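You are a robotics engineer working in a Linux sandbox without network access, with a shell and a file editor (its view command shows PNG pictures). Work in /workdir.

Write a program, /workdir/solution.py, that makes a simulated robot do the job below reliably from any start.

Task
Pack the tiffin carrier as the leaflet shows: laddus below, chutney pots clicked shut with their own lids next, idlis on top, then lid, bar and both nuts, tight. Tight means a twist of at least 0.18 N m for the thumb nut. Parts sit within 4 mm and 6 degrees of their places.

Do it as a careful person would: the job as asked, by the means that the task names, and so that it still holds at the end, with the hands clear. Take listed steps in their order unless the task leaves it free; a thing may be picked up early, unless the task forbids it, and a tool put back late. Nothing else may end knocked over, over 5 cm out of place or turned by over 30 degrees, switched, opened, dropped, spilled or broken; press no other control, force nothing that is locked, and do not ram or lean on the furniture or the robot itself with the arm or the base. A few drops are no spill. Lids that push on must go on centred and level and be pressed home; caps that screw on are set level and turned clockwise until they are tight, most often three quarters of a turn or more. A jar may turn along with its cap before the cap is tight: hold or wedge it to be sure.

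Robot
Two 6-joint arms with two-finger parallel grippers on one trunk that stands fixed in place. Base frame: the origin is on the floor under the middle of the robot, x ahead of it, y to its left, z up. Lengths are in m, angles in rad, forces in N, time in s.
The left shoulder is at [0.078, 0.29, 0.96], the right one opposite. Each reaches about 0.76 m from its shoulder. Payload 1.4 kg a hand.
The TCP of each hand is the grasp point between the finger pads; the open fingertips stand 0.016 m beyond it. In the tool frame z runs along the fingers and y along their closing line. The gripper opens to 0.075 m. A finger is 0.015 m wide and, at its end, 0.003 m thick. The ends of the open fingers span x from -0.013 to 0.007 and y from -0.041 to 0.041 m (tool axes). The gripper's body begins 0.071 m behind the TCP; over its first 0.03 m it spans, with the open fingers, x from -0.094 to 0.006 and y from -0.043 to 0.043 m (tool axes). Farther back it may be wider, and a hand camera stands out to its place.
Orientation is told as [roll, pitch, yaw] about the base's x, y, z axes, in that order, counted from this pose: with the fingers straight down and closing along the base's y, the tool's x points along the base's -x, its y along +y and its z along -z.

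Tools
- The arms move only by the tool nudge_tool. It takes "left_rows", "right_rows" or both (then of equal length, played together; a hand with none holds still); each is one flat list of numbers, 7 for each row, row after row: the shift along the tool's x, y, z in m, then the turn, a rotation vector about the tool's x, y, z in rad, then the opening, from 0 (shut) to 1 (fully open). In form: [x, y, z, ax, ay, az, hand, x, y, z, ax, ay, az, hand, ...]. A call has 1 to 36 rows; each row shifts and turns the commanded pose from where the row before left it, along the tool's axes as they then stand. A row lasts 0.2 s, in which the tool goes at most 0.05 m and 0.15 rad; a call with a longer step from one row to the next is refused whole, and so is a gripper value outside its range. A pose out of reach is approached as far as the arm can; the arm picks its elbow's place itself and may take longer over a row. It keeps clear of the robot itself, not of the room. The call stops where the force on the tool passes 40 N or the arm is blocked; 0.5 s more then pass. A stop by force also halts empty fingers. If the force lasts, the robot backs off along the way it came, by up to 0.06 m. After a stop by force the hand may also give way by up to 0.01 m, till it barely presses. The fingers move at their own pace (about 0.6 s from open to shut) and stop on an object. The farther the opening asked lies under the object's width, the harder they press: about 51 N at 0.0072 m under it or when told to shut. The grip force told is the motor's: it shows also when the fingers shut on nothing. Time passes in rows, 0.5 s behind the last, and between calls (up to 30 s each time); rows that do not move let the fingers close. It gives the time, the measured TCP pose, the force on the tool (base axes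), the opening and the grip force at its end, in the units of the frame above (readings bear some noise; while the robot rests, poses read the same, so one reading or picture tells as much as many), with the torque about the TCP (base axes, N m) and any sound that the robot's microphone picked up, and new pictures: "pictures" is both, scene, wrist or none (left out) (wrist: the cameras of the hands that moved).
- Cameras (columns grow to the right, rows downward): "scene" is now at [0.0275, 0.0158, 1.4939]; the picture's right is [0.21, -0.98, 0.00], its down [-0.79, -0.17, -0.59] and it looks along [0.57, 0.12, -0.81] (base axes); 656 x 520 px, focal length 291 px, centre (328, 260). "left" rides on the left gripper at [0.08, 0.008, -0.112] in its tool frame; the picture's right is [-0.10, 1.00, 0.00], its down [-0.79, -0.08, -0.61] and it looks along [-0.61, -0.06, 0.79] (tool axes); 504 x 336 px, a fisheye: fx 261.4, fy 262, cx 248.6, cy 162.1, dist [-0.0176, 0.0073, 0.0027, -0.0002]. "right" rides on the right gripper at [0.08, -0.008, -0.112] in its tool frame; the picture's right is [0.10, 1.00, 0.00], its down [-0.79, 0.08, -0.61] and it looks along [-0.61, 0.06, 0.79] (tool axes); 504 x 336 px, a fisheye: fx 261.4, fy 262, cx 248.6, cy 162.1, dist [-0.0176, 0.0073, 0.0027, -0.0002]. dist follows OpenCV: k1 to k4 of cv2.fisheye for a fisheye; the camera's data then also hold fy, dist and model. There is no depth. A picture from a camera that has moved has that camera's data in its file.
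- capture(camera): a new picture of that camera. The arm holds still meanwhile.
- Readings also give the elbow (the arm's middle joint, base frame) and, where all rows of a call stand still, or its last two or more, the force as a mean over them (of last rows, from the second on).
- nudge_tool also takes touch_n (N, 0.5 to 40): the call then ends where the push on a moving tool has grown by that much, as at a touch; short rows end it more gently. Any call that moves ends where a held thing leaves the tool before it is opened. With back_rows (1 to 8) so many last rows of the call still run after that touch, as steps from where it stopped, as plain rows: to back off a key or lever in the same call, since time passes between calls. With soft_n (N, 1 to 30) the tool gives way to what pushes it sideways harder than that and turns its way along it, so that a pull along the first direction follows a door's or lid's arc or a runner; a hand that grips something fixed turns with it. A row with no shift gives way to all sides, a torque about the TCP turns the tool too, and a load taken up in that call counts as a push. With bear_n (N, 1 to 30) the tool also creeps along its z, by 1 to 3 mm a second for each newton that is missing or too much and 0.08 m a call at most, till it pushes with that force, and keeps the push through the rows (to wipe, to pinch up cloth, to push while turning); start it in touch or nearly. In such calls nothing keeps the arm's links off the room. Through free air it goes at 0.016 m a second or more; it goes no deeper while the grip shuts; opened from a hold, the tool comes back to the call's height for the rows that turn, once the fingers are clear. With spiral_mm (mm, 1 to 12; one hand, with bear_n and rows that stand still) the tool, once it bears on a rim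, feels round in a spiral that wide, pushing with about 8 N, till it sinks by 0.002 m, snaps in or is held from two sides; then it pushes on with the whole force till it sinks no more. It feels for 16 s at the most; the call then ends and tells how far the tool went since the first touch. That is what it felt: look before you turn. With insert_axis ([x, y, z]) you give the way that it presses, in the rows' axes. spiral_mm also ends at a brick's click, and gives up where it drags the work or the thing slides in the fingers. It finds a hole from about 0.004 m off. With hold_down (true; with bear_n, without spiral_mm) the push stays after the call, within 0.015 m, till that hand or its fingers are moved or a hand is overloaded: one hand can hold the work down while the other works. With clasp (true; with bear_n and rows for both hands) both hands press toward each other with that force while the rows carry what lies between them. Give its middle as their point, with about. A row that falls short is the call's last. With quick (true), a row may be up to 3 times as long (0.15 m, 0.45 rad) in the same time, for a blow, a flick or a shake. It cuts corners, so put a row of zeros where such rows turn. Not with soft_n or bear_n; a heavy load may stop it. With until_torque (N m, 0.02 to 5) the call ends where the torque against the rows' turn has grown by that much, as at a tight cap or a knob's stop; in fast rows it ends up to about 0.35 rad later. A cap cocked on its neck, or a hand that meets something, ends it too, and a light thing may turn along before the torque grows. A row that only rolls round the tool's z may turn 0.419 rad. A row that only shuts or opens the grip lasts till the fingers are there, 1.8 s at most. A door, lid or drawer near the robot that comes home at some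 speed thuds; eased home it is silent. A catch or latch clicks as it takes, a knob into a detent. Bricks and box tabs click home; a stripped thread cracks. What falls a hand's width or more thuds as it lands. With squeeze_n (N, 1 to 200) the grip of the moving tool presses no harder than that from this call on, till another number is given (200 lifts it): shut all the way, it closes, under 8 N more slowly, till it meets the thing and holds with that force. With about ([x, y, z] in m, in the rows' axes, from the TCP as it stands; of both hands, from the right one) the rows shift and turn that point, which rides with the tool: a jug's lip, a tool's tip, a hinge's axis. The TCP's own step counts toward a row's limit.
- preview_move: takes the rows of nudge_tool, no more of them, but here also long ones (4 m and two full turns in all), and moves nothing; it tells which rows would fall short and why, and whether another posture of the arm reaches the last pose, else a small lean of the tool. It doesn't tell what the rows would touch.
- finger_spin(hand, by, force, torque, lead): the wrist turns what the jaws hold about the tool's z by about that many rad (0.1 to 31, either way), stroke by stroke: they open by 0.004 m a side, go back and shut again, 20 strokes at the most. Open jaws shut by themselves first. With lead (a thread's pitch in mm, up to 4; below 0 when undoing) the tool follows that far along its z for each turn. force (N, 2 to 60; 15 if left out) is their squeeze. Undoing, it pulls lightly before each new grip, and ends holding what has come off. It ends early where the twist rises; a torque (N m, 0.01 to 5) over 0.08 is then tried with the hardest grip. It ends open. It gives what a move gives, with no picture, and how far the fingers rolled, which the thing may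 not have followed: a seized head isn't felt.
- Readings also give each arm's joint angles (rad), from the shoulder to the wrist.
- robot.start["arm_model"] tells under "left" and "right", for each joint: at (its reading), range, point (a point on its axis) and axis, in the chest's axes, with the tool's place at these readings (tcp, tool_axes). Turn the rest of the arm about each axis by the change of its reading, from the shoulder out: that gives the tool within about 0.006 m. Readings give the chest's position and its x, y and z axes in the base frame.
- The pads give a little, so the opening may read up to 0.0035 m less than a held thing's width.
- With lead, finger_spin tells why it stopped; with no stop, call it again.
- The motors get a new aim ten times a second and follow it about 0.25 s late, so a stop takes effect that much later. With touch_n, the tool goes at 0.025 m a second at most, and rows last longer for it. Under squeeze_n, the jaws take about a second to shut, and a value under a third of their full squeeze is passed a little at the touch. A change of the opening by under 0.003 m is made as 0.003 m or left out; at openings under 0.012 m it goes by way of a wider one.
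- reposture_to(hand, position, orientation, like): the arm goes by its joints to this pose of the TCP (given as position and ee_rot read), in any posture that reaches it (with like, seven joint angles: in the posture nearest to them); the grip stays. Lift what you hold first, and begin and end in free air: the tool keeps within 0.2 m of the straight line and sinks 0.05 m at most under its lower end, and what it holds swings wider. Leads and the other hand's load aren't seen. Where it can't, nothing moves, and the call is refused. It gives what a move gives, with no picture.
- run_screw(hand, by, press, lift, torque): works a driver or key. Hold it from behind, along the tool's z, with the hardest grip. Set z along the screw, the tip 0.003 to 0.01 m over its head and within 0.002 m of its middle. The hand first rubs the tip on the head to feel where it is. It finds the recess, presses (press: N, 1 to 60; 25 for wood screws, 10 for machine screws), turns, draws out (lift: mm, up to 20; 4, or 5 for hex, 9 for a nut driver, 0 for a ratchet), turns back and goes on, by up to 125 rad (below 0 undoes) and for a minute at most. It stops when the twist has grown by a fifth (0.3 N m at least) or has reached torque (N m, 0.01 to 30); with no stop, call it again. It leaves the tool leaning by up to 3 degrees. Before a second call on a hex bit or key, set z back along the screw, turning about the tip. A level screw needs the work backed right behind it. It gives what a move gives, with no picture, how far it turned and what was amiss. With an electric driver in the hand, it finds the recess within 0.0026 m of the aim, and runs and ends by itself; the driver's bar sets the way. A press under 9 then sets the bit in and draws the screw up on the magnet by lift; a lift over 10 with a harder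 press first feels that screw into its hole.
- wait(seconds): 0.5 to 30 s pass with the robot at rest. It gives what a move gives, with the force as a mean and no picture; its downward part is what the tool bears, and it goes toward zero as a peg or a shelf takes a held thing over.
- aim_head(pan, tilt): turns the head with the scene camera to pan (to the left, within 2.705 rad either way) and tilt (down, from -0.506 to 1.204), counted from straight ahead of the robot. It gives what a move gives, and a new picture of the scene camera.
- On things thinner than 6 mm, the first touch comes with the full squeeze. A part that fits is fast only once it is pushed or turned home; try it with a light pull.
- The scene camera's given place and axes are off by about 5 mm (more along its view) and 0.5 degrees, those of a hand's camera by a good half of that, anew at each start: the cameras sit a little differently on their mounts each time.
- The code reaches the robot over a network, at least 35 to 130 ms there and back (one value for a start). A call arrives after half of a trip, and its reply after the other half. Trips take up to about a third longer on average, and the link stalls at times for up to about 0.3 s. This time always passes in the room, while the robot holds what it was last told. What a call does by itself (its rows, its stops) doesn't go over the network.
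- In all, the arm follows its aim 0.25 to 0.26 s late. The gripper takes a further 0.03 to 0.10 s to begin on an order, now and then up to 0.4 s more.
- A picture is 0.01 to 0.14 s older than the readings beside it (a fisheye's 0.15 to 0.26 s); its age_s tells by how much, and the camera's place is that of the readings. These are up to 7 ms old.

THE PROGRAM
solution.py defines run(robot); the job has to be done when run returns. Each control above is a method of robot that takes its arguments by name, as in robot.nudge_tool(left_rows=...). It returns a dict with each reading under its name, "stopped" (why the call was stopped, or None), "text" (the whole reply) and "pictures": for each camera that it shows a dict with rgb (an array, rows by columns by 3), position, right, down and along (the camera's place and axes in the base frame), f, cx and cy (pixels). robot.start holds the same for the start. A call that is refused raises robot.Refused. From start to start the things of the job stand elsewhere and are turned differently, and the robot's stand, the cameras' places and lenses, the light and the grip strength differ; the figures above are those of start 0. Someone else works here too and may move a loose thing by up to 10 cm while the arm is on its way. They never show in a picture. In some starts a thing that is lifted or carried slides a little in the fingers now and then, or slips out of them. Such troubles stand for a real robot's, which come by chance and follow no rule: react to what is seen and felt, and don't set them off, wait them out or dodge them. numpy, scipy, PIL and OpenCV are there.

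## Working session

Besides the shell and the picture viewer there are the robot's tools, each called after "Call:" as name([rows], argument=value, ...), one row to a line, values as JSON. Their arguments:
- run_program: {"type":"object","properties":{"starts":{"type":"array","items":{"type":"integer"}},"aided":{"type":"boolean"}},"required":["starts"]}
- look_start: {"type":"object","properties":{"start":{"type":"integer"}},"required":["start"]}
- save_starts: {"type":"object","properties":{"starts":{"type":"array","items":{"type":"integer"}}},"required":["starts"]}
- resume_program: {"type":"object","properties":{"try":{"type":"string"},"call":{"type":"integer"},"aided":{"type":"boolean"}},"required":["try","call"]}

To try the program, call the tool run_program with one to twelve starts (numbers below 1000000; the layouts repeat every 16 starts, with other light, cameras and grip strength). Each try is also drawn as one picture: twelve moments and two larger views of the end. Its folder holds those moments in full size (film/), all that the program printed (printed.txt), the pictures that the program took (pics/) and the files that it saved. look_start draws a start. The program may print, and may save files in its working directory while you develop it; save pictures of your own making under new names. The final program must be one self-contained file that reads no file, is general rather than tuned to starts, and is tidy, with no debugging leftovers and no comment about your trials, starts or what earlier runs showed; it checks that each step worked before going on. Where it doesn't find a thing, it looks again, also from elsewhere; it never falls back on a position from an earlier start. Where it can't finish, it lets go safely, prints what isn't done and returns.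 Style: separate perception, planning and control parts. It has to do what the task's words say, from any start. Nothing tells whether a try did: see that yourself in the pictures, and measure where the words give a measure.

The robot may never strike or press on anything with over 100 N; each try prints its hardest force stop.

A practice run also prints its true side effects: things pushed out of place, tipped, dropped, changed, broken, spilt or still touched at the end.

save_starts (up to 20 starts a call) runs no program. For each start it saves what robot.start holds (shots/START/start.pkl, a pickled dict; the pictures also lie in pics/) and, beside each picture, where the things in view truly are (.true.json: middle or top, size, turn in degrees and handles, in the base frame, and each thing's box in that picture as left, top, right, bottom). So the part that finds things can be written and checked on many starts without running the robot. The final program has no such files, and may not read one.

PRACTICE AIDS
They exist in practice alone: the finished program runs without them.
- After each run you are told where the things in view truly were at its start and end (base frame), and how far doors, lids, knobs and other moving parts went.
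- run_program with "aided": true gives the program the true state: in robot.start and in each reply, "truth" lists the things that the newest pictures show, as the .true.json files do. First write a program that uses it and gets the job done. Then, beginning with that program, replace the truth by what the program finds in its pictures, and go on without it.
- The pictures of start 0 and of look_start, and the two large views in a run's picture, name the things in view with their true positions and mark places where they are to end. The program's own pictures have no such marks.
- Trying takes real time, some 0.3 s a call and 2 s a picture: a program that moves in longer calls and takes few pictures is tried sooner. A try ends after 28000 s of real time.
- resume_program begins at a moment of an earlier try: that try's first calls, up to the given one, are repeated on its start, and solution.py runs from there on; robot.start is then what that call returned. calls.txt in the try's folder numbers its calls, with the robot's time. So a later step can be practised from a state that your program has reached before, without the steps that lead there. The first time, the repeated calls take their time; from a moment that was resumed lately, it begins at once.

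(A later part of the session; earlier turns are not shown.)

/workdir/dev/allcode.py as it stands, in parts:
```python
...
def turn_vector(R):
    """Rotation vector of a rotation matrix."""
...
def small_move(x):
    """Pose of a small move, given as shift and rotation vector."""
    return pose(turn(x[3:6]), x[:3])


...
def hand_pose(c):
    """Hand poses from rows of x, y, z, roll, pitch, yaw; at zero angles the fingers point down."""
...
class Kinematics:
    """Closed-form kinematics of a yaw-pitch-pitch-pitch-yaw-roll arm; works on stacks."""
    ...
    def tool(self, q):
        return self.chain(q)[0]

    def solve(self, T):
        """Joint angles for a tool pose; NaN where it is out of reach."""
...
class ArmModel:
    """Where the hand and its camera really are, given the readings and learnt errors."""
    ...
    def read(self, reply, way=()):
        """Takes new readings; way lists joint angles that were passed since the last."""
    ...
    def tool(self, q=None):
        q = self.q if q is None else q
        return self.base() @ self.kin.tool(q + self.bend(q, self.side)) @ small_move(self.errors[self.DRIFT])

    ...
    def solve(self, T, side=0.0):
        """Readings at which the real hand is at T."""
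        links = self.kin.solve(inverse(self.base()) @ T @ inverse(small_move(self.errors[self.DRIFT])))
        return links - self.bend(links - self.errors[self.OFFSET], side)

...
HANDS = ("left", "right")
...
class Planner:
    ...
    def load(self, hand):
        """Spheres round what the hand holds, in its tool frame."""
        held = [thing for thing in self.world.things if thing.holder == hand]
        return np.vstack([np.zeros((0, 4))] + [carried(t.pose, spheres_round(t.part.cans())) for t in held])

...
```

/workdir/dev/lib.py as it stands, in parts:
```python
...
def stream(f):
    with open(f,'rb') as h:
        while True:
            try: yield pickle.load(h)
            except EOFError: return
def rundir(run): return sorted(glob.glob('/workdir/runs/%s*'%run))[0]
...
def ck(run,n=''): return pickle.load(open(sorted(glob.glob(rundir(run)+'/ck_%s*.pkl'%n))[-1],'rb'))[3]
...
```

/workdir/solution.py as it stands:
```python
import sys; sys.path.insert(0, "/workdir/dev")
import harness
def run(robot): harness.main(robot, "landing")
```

```bash
cd /workdir && cat > /tmp/a.py <<'E'
exec(open('/workdir/dev/lib.py').read())
np.set_printoptions(precision=1,suppress=True,linewidth=200)
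C=list(stream(rundir('012')+'/calls.pkl'))
F=np.array([r['left_ft_force']+r['left_torque'] for n,_,_,r in C]); print('left force sd',F.std(0)*[1,1,1,100,100,100],'lag1',[round(np.corrcoef(F[1:,i],F[:-1,i])[0,1],2) for i in range(6)]); print(F[:20,:3].T)
P=np.array([r['left_position'] for n,_,_,r in C]); print((P.std(0)*1e3))
# express landing misses in Cartesian terms
j=ck('011_start11'); k=j.world.arms['right'].kin
rec=[x for x in pickle.load(open(rundir('012')+'/rec.pkl','rb')) if x[0]=='land']
M=np.array([np.r_[k.tool(x[5])[:3,3]-k.tool(x[4])[:3,3],turn_vector(k.tool(x[5])[:3,:3]@k.tool(x[4])[:3,:3].T)] for x in rec])*1e3
print(M.T[:,:24]); print(M.T[:,24:]); print('sd',M[:24].std(0),M[24:].std(0))
print(open(rundir('009')+'/log.txt').read()[:300]); print(sorted(os.listdir(rundir('009'))) if (os:=__import__('os')) else 0, sorted(os.listdir(rundir('010'))))
E
python3 /tmp/a.py
```

```text
left force sd [0.4 0.5 0.6 2.  2.1 1.9] lag1 [np.float64(0.15), np.float64(0.16), np.float64(0.18), np.float64(0.01), np.float64(0.05), np.float64(0.11)]
[[-0.8 -0.2  0.2 -1.2 -0.3 -0.9 -0.4 -0.5 -0.5 -0.5 -0.7  0.3  1.1  0.1  0.2  0.  -0.7 -0.5  0.   0.4]
 [-1.3 -0.8 -0.7  0.2 -1.  -0.7 -0.9 -0.3 -0.7 -0.6 -0.5 -0.4 -0.3 -0.3 -0.8 -0.3 -0.1  0.   0.  -0.5]
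 [-1.3 -1.  -0.8 -1.9 -1.  -0.6 -0.7 -0.9 -0.7 -0.2 -0.7 -0.3 -0.1 -0.5 -0.4  0.4 -0.6 -1.1 -0.9 -0.1]]
[0.1 0.1 0.2]
[[-0.5 -0.9 -0.9 -1.8 -1.5 -2.1 -2.4 -3.6 -2.9 -0.4 -1.9  0.8 -1.4 -0.2 -0.7 -4.4 -0.5  0.1 -0.4 -1.1 -0.1  0.3  0.4 -0.9]
 [ 1.4  1.1  1.5 -0.2  2.6  3.3  3.5  1.4 -0.9 -1.3 -1.5  0.8  2.7  2.2  1.3 -0.5  0.2  1.3  0.1  1.2  0.5 -2.4  0.3 -0. ]
 [ 0.6 -0.1  1.3 -0.3 -2.6 -3.2 -2.2 -2.8 -3.8 -3.8 -4.2 -1.6 -3.5  0.8 -3.3 -3.3  0.3 -0.4 -0.6  0.9  2.1  2.2  0.6  1.4]
 [-2.5 -0.3 -2.2 -1.6 -4.  -5.4 -3.5 -2.3 -4.6 -4.6 -7.9 -0.9 -7.4 -4.5 -9.  -5.6  2.6  0.9 -1.2 -1.1  1.3 -0.7 -1.5  0.1]
 [-0.6  1.7 -2.9  3.1  3.5  7.2  1.2  2.8  5.2  4.2  7.1  3.7  7.3  3.6  8.9  5.  -1.9  0.2  1.9  2.5 -1.5 -1.4  1.8 -0.1]
 [ 4.1  6.2  6.5  4.8  5.5  4.2  6.1  4.6  5.6  6.6  7.5  7.8  9.3  5.   4.7  5.8  6.2  6.9  6.4  6.5  4.4  2.1  7.2  5.3]]
[[ 1.2 -1.2 -0.3 -3.6 -2.  -2.4  0.1  1.3 -1.   2.   0.1 -1.8  0.5 -1.5 -2.8 -4.9 -0.7  2.3 -1.3  0.9  1.1  1.4 -0.5  1.2]
 [-0.8  1.5 -1.   0.   0.1  1.2  3.8  3.2  1.   3.1  0.8  3.   0.8  2.3  2.7  1.2 -1.2  0.6 -0.1 -0.7  1.  -1.   1.5  3. ]
 [ 2.3  0.1 -0.5 -1.  -1.  -0.2 -0.5 -0.5 -2.8 -1.7 -1.4 -2.4 -2.2 -3.6 -1.  -0.4  0.5  3.4  0.8  3.7  3.8  1.9  1.4  3.2]
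 [ 1.2 -0.2  0.6  4.   2.  -0.6 -0.7 -2.1 -2.4  1.7 -1.5 -0.1 -2.1  2.6  2.5  2.  -2.6 -1.8 -1.4  2.8  1.5  2.   0.7  1.4]
 [ 0.1  5.2  4.5  6.8  4.7  5.   5.3  5.4  8.9  7.4  9.6 11.4  6.1 11.4  7.9 10.8  1.2 -6.3  2.  -6.8 -6.6 -4.1  1.3 -4.3]
 [ 3.2  4.   2.6  6.3  9.1  6.   6.9  7.5 11.8  7.7  6.3  8.   4.6  7.9  7.5  4.1  6.5  7.9  8.   4.2 10.   6.5  9.4 11.8]]
sd [1.2 1.5 2.  2.9 3.1 1.5] [1.8 1.5 2.  1.9 5.6 2.4]
[2]   follow l 24 [140. 480. 990.] err [-1.8  0.3  0.2] 0.8deg dq [ 2.   2.9 -1.8  4.6 12.8  0. ] lead [ -9.  11. -18. -22.   2. -13.] w 75.1
[4]   follow r 13 [ 210. -300. 1000.] err [ 0.4 -0.5 -1.2] 0.2deg dq [-2.7  3.6  2.9 -3.6  0.6  0.1] lead [  9. -14.  16. -14. -17.  13.] w 75.1
[5]   follow 
['calls.pkl', 'calls.txt', 'film', 'film.png', 'log.txt', 'moves.pkl', 'pics', 'printed.txt', 'snaps.pkl', 'solution.py', 'stairs.pkl', 'start.pkl'] ['calls.pkl', 'calls.txt', 'film', 'film.png', 'log.txt', 'moves.pkl', 'pics', 'printed.txt', 'snaps.pkl', 'solution.py', 'stairs.pkl', 'start.pkl']
```

```bash
cd /workdir && cat > /tmp/a.py <<'E'
exec(open('/workdir/dev/lib.py').read())
np.set_printoptions(precision=1,suppress=True,linewidth=200)
st=pickle.load(open(rundir('009')+'/start.pkl','rb'))
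C=list(stream(rundir('009')+'/calls.pkl')); K={h:Kinematics(st,h) for h in HANDS}; T={}; last={}
for n,name,kw,r in C:
    if name=='reposture_to': T[kw['hand']]=hand_pose([*kw['position'],*kw['orientation']])
    if name!='nudge_tool': continue
    h='left' if 'left_rows' in kw else 'right'; k=K[h]; rows=np.reshape(kw[h+'_rows'],(-1,7))
    for row in rows: T[h]=T[h]@small_move(row)
    a=ArmModel(st,h); a.read(r); q=a.q; aim=k.solve(T[h]); 
    if h in last and 6<n<75: print(n,h[0],len(rows),r['clock'],'daim',(aim-last[h][0])*1e3,'dq',(q-last[h][1])*1e3,'lead',(aim-q)*1e3)
    last[h]=aim,q
E
python3 /tmp/a.py
```

```text
7 r 2 16.7 daim [-1.2 -1.4  2.3 -1.2  3.   1.7] dq [-1.1  0.  -0.   0.  -0.1 -0.9] lead [ 1.1 -0.   0.  -0.   0.1  0.9]
8 r 1 17.4 daim [-0. 12.  0. -0.  0. -0.] dq [-0.4 -0.2  0.3  0.1  0.1  1.3] lead [ 1.6 12.2 -0.3 -0.1  0.  -0.4]
9 r 1 18.2 daim [-0.  3. -0.  0.  0. -0.] dq [ 1.   0.9 -0.7  1.2 -0.  -0.8] lead [ 0.6 14.3  0.5 -1.3  0.   0.4]
10 r 1 18.9 daim [ 0.  3.  0. -0.  0.  0.] dq [-0.9  0.2  0.1 -0.2  0.1  0.8] lead [ 1.5 17.1  0.4 -1.1 -0.1 -0.4]
11 r 1 19.7 daim [-0.  3.  0. -0.  0. -0.] dq [ 0.4  0.1  0.2 -0.1 -0.8  0.3] lead [ 1.1 20.   0.2 -0.9  0.7 -0.7]
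12 r 1 20.5 daim [ 0.  3. -0.  0.  0. -0.] dq [ 0.8  3.1 -1.7  0.7  1.4 -1. ] lead [ 0.3 19.9  1.9 -1.7 -0.6  0.3]
13 r 1 21.2 daim [ 0.  3. -0.  0.  0.  0.] dq [ 0.   1.  -0.4  0.3  0.1  0. ] lead [ 0.2 21.9  2.3 -2.  -0.7  0.3]
14 r 1 22.0 daim [ 0.  3.  0. -0.  0.  0.] dq [ 0.3 -0.6  0.9 -0.4 -0.   0.2] lead [-0.  25.4  1.4 -1.6 -0.7  0. ]
15 r 1 22.8 daim [-0.  3. -0.  0.  0. -0.] dq [-0.1  3.7 -0.9  1.   0.2 -0.1] lead [ 0.1 24.7  2.3 -2.6 -0.9  0.2]
16 r 1 23.5 daim [-0.  3.  0.  0.  0. -0.] dq [ 0.1  6.6  0.3 -0.6  1.1  0.1] lead [-0.  21.1  2.  -2.  -2.   0.1]
17 r 1 24.3 daim [-0.  3. -0.  0.  0. -0.] dq [ 0.3 -0.1  0.2  0.  -0.   0.2] lead [-0.3 24.2  1.8 -2.  -2.  -0.1]
18 r 1 25.0 daim [ 0.  3.  0.  0.  0. -0.] dq [ 0.3  8.8 -0.8  0.7 -0.3  0.2] lead [-0.5 18.5  2.6 -2.7 -1.6 -0.3]
19 r 1 25.8 daim [ 0.  3.  0. -0.  0.  0.] dq [ 0.3 -0.4  0.7 -0.3 -0.   0.2] lead [-0.8 21.9  1.9 -2.4 -1.6 -0.5]
20 r 1 26.6 daim [ 0.  3.  0. -0.  0.  0.] dq [-2.8  5.5 -0.5  0.8 -0.9 -0.7] lead [ 2.  19.4  2.4 -3.1 -0.7  0.2]
21 r 1 27.3 daim [ 0.  3. -0.  0.  0.  0.] dq [ 0.5  0.1  0.4 -0.4 -0.   0.4] lead [ 1.5 22.3  2.  -2.8 -0.7 -0.2]
22 r 1 28.1 daim [ 0.  3. -0.  0.  0. -0.] dq [ 2.3  5.8 -1.7  1.5  0.7  0.2] lead [-0.8 19.5  3.7 -4.3 -1.4 -0.4]
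23 r 1 28.8 daim [ 0.  3.  0. -0.  0.  0.] dq [-0.2  1.8 -0.  -0.   0.1 -0.2] lead [-0.5 20.6  3.8 -4.3 -1.5 -0.2]
24 r 1 29.6 daim [ -0. -27.   0.  -0.   0.  -0.] dq [ 0.7 -1.   1.3 -0.9 -0.   0.6] lead [-1.2 -5.4  2.4 -3.4 -1.5 -0.8]
25 r 1 30.4 daim [  0. -30.  -0.   0.   0.  -0.] dq [-1.3 -6.4  4.2 -4.5 -0.7 -1.1] lead [  0.1 -29.   -1.8   1.2  -0.7   0.3]
26 r 1 31.1 daim [-0. -3.  0. -0.  0. -0.] dq [ 0.4 -0.1 -0.9  0.8 -0.   0.3] lead [ -0.3 -32.   -0.8   0.4  -0.7  -0. ]
27 r 1 31.9 daim [ 0. -3. -0.  0.  0.  0.] dq [-1.  -1.3 -0.3  0.2 -0.2 -0.8] lead [  0.7 -33.7  -0.5   0.2  -0.5   0.7]
28 r 1 32.6 daim [-0. -3.  0. -0.  0. -0.] dq [ 0.9 -4.2  0.9 -0.2 -0.9  0.8] lead [ -0.2 -32.4  -1.5   0.4   0.3  -0. ]
29 r 1 33.4 daim [ 0. -3.  0.  0.  0.  0.] dq [-0.9 -6.9  0.3 -0.5  0.3  0.1] lead [  0.7 -28.5  -1.7   0.9   0.   -0.2]
30 r 1 34.2 daim [ 0. -3.  0.  0.  0.  0.] dq [ 0.9  0.1 -0.5  0.4  0.1  0.7] lead [ -0.2 -31.6  -1.2   0.5  -0.1  -0.8]
31 r 1 34.9 daim [ 0. -3. -0.  0.  0.  0.] dq [-1.2 -6.5  0.4 -0.9 -0.5 -1.7] lead [  1.  -28.2  -1.6   1.4   0.4   0.9]
32 r 1 35.7 daim [ 0. -3.  0. -0.  0.  0.] dq [-0.5  0.  -0.3  0.1  0.1  1.2] lead [  1.5 -31.2  -1.2   1.3   0.3  -0.3]
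33 r 1 36.5 daim [ 0. -3.  0. -0.  0.  0.] dq [-0.7 -3.8  0.5 -0.  -0.1 -0.5] lead [  2.2 -30.5  -1.7   1.3   0.4   0.2]
34 r 1 37.2 daim [ 0. -3. -0.  0.  0. -0.] dq [ 0.2 -3.   0.8 -0.6 -0.2  0.2] lead [  2.  -30.5  -2.5   1.9   0.6   0. ]
35 r 1 38.0 daim [-0. -3.  0. -0.  0. -0.] dq [-0.   0.5 -1.1  0.6  0.  -0. ] lead [  2.  -34.   -1.4   1.3   0.6   0.1]
36 r 1 38.7 daim [-0. -3.  0. -0.  0. -0.] dq [ 0.6 -6.7  1.6 -0.6  1.2  0.6] lead [  1.4 -30.3  -2.9   1.9  -0.7  -0.5]
37 r 1 39.5 daim [ 0. -3. -0.  0.  0.  0.] dq [-0.1 -0.1 -0.2  0.2 -0.1 -0.1] lead [  1.6 -33.2  -2.8   1.7  -0.6  -0.4]
38 r 1 40.3 daim [ 0. -3. -0.  0.  0.  0.] dq [-0.9 -4.6  0.2 -0.9 -1.  -0.7] lead [  2.4 -31.6  -3.    2.6   0.4   0.3]
39 r 1 41.0 daim [-0. -3.  0. -0.  0. -0.] dq [-0.  -0.5 -0.4  0.8 -0.  -0. ] lead [  2.4 -34.1  -2.6   1.9   0.4   0.3]
40 r 1 41.8 daim [ 0. -3.  0. -0.  0.  0.] dq [ 1.4 -4.7  0.7 -0.9 -0.3 -0.4] lead [  1.  -32.4  -3.3   2.8   0.8   0.7]
41 r 1 42.5 daim [-0. -3. -0.  0.  0. -0.] dq [-0.9 -0.1 -0.2  0.2  0.1  0.8] lead [  1.9 -35.4  -3.1   2.6   0.6  -0.2]
42 r 1 43.3 daim [-0. -3.  0.  0.  0.  0.] dq [ 0.9 -3.7 -0.3  0.1 -0.4 -0.9] lead [  1.1 -34.7  -2.8   2.6   1.    0.7]
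43 r 1 44.1 daim [ 0. -3.  0. -0.  0.  0.] dq [-0.4 -4.8 -0.4  0.  -0.3 -0.3] lead [  1.4 -32.9  -2.4   2.6   1.2   1. ]
44 r 1 44.8 daim [-0. -3. -0.  0.  0. -0.] dq [-0.6 -0.7  0.2 -1.   0.   1.2] lead [  2.  -35.2  -2.6   3.5   1.2  -0.2]
45 r 1 45.6 daim [ 0. 27.  0. -0.  0.  0.] dq [ 1.   1.4 -1.8  2.   1.5 -0.8] lead [ 1.  -9.5 -0.8  1.5 -0.3  0.6]
46 r 1 46.4 daim [ 0. 30.  0.  0.  0. -0.] dq [-1.3  1.5 -1.1  1.3 -1.4  0.5] lead [ 2.3 19.   0.3  0.2  1.1  0.1]
47 r 1 47.3 daim [-0.  3. -0.  0.  0. -0.] dq [ 1.3  6.  -1.   0.6  1.8  0.2] lead [ 1.  16.   1.4 -0.4 -0.8 -0.1]
48 r 1 48.1 daim [ 0.  3.  0. -0.  0.  0.] dq [ 0.4  0.2  0.1 -0.2  0.4  0.3] lead [ 0.6 18.9  1.2 -0.2 -1.2 -0.5]
49 r 1 48.8 daim [ 0.  3.  0. -0.  0.  0.] dq [0.6 0.3 0.5 0.5 0.3 0.4] lead [ 0.1 21.5  0.7 -0.6 -1.4 -0.9]
50 r 1 49.6 daim [ 0.  3. -0.  0.  0.  0.] dq [-0.2  6.  -1.2  0.4 -1.4 -1. ] lead [ 0.3 18.5  2.  -1.1 -0.1  0.2]
51 r 1 50.4 daim [-0.  3.  0.  0.  0. -0.] dq [-0.1  1.5  0.6 -0.1  0.1 -0.1] lead [ 0.4 20.   1.4 -1.  -0.2  0.3]
52 r 1 51.1 daim [ 0.  3.  0. -0.  0.  0.] dq [-0.   0.1  0.2 -0.2 -0.  -0. ] lead [ 0.4 22.9  1.2 -0.8 -0.2  0.3]
53 r 1 51.9 daim [-0.  3.  0. -0.  0. -0.] dq [ 0.3  3.  -0.5  0.4  0.2  1.1] lead [ 0.  22.9  1.7 -1.2 -0.4 -0.8]
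54 r 1 52.6 daim [-0.  3. -0.  0.  0. -0.] dq [ 0.3 -0.1  0.2  0.  -0.   0.2] lead [-0.2 26.   1.6 -1.3 -0.4 -1. ]
55 r 1 53.4 daim [ 0.  3. -0.  0.  0.  0.] dq [ 0.2  2.9  0.1  0.4  0.8 -1.5] lead [-0.4 26.1  1.4 -1.7 -1.2  0.5]
56 r 1 54.2 daim [ 0.  3.  0. -0.  0.  0.] dq [ 0.6  2.3 -0.3 -0.2  0.1  0.5] lead [-1.  26.7  1.7 -1.5 -1.3 -0. ]
57 r 1 54.9 daim [-0.  3. -0.  0.  0. -0.] dq [-0.3  5.4 -0.5  0.6 -0.4  0.5] lead [-0.7 24.3  2.2 -2.1 -0.9 -0.5]
58 r 5 56.5 daim [0. 0. 0. 0. 0. 0.] dq [-0.5  3.9  0.  -0.3  0.2  0.4] lead [-0.2 20.4  2.1 -1.9 -1.1 -0.9]
59 r 5 58.0 daim [0. 0. 0. 0. 0. 0.] dq [ 0.4  0.9 -0.4  0.9  0.8 -0.5] lead [-0.7 19.6  2.5 -2.7 -1.9 -0.4]
60 r 5 59.6 daim [0. 0. 0. 0. 0. 0.] dq [-0.   0.1  0.2 -0.2 -0.  -0. ] lead [-0.7 19.4  2.4 -2.5 -1.9 -0.4]
61 r 2 60.6 daim [  0.7 -19.4  -2.4   2.5   1.9   0.4] dq [-0.5 -2.   2.2 -2.  -2.1 -0.4] lead [ 0.5  2.  -2.2  2.   2.1  0.4]
62 r 1 61.3 daim [ 0. -0. 12. -0.  0.  0.] dq [-1.6  0.4  0.7 -0.8 -0.   0.3] lead [2.1 1.6 9.2 2.7 2.1 0.1]
63 r 1 62.1 daim [ 0.  0.  3. -0.  0.  0.] dq [ 2.9  0.5 -0.6  1.2  2.  -0. ] lead [-0.9  1.  12.8  1.5  0.1  0.1]
64 r 1 62.9 daim [-0. -0.  3. -0.  0. -0.] dq [-0.3  0.1  0.2 -0.2  0.1  0.5] lead [-0.5  1.  15.6  1.7  0.  -0.4]
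65 r 1 63.6 daim [-0.  0.  3.  0.  0. -0.] dq [ 0.2 -0.8  7.9  0.1  0.3 -0.7] lead [-0.7  1.8 10.7  1.6 -0.3  0.3]
66 r 1 64.4 daim [ 0. -0.  3. -0.  0.  0.] dq [-2.4 -0.   4.  -0.6 -1.8  0.4] lead [ 1.7  1.8  9.7  2.3  1.5 -0.2]
67 r 1 65.1 daim [ 0. -0.  3.  0.  0.  0.] dq [-0.8  0.6  4.5  0.5  0.4 -0.7] lead [2.5 1.3 8.2 1.8 1.1 0.6]
68 r 1 65.9 daim [-0.  0.  3. -0.  0.  0.] dq [ 2.6 -0.  -1.1  1.5  0.4  0.5] lead [-0.   1.3 12.2  0.3  0.8  0.1]
69 r 1 66.7 daim [-0. -0.  3. -0.  0. -0.] dq [-0.2 -0.5  1.4 -1.2  0.  -0.2] lead [ 0.2  1.8 13.8  1.5  0.7  0.3]
70 r 1 67.4 daim [-0. -0.  3.  0.  0.  0.] dq [-0.6 -0.   4.3 -0.9  0.2 -0.5] lead [ 0.8  1.8 12.5  2.4  0.5  0.8]
71 r 1 68.3 daim [ 0.  0.  3.  0.  0. -0.] dq [-1.2  0.6  3.5  0.7  0.2  0.6] lead [ 2.   1.2 12.   1.7  0.3  0.2]
72 r 1 69.0 daim [ 0. -0.  3. -0.  0.  0.] dq [-1.4 -0.5  1.8 -0.8 -1.9 -1.2] lead [ 3.4  1.8 13.2  2.5  2.2  1.4]
73 r 1 69.8 daim [ 0.  0.  3.  0.  0. -0.] dq [ 2.2  0.7 -0.1  0.9  2.1  0.2] lead [ 1.2  1.1 16.3  1.6  0.1  1.2]
74 r 1 70.6 daim [-0.  0.  3. -0.  0. -0.] dq [ 1.5 -0.9  5.7 -0.3  0.1  1.2] lead [-0.3  2.1 13.6  1.9  0.1 -0. ]
```

```bash
cd /workdir; ls; wc -l src/*.py dev/*.py; cat build.sh
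```

```text
build.sh
dev
pics
runs
shots
solution.py
src
start0
   159 src/a_geometry.py
   211 src/b_arm.py
   213 src/c_parts.py
   221 src/d_picture.py
   352 src/e_world.py
   193 src/f_plan.py
   217 src/g_control.py
   116 src/h_job.py
  1682 dev/allcode.py
    41 dev/base0.py
    74 dev/base1.py
    45 dev/base2.py
    86 dev/cal1.py
    34 dev/cal2.py
    33 dev/cal3.py
    22 dev/cam0.py
    17 dev/col.py
    76 dev/dims.py
    80 dev/edge0.py
    29 dev/ex1.py
    51 dev/ex2.py
    45 dev/ex3.py
    22 dev/fake.py
    60 dev/feas.py
    22 dev/fing.py
    21 dev/handview.py
    68 dev/harness.py
    31 dev/kin0.py
     8 dev/lay.py
    31 dev/lib.py
    16 dev/mont.py
    39 dev/pnp1.py
    15 dev/rect.py
    16 dev/stiff.py
    33 dev/synth.py
    31 dev/t1.py
    32 dev/trial.py
    12 dev/zoom.py
  4454 total
#!/bin/sh
# dev build: ./build.sh dev NAME  (NAME = function in dev/trial.py) ; final: ./build.sh
cd /workdir
cat src/[a-z]_*.py > dev/allcode.py
if [ "$1" = dev ]; then
printf 'import sys; sys.path.insert(0, "/workdir/dev")\nimport harness\ndef run(robot): harness.main(robot, "%s")\n' "$2" > solution.py
else cp dev/allcode.py solution.py; fi
python3 -m pyflakes dev/allcode.py 2>/dev/null || python3 -m py_compile dev/allcode.py
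```

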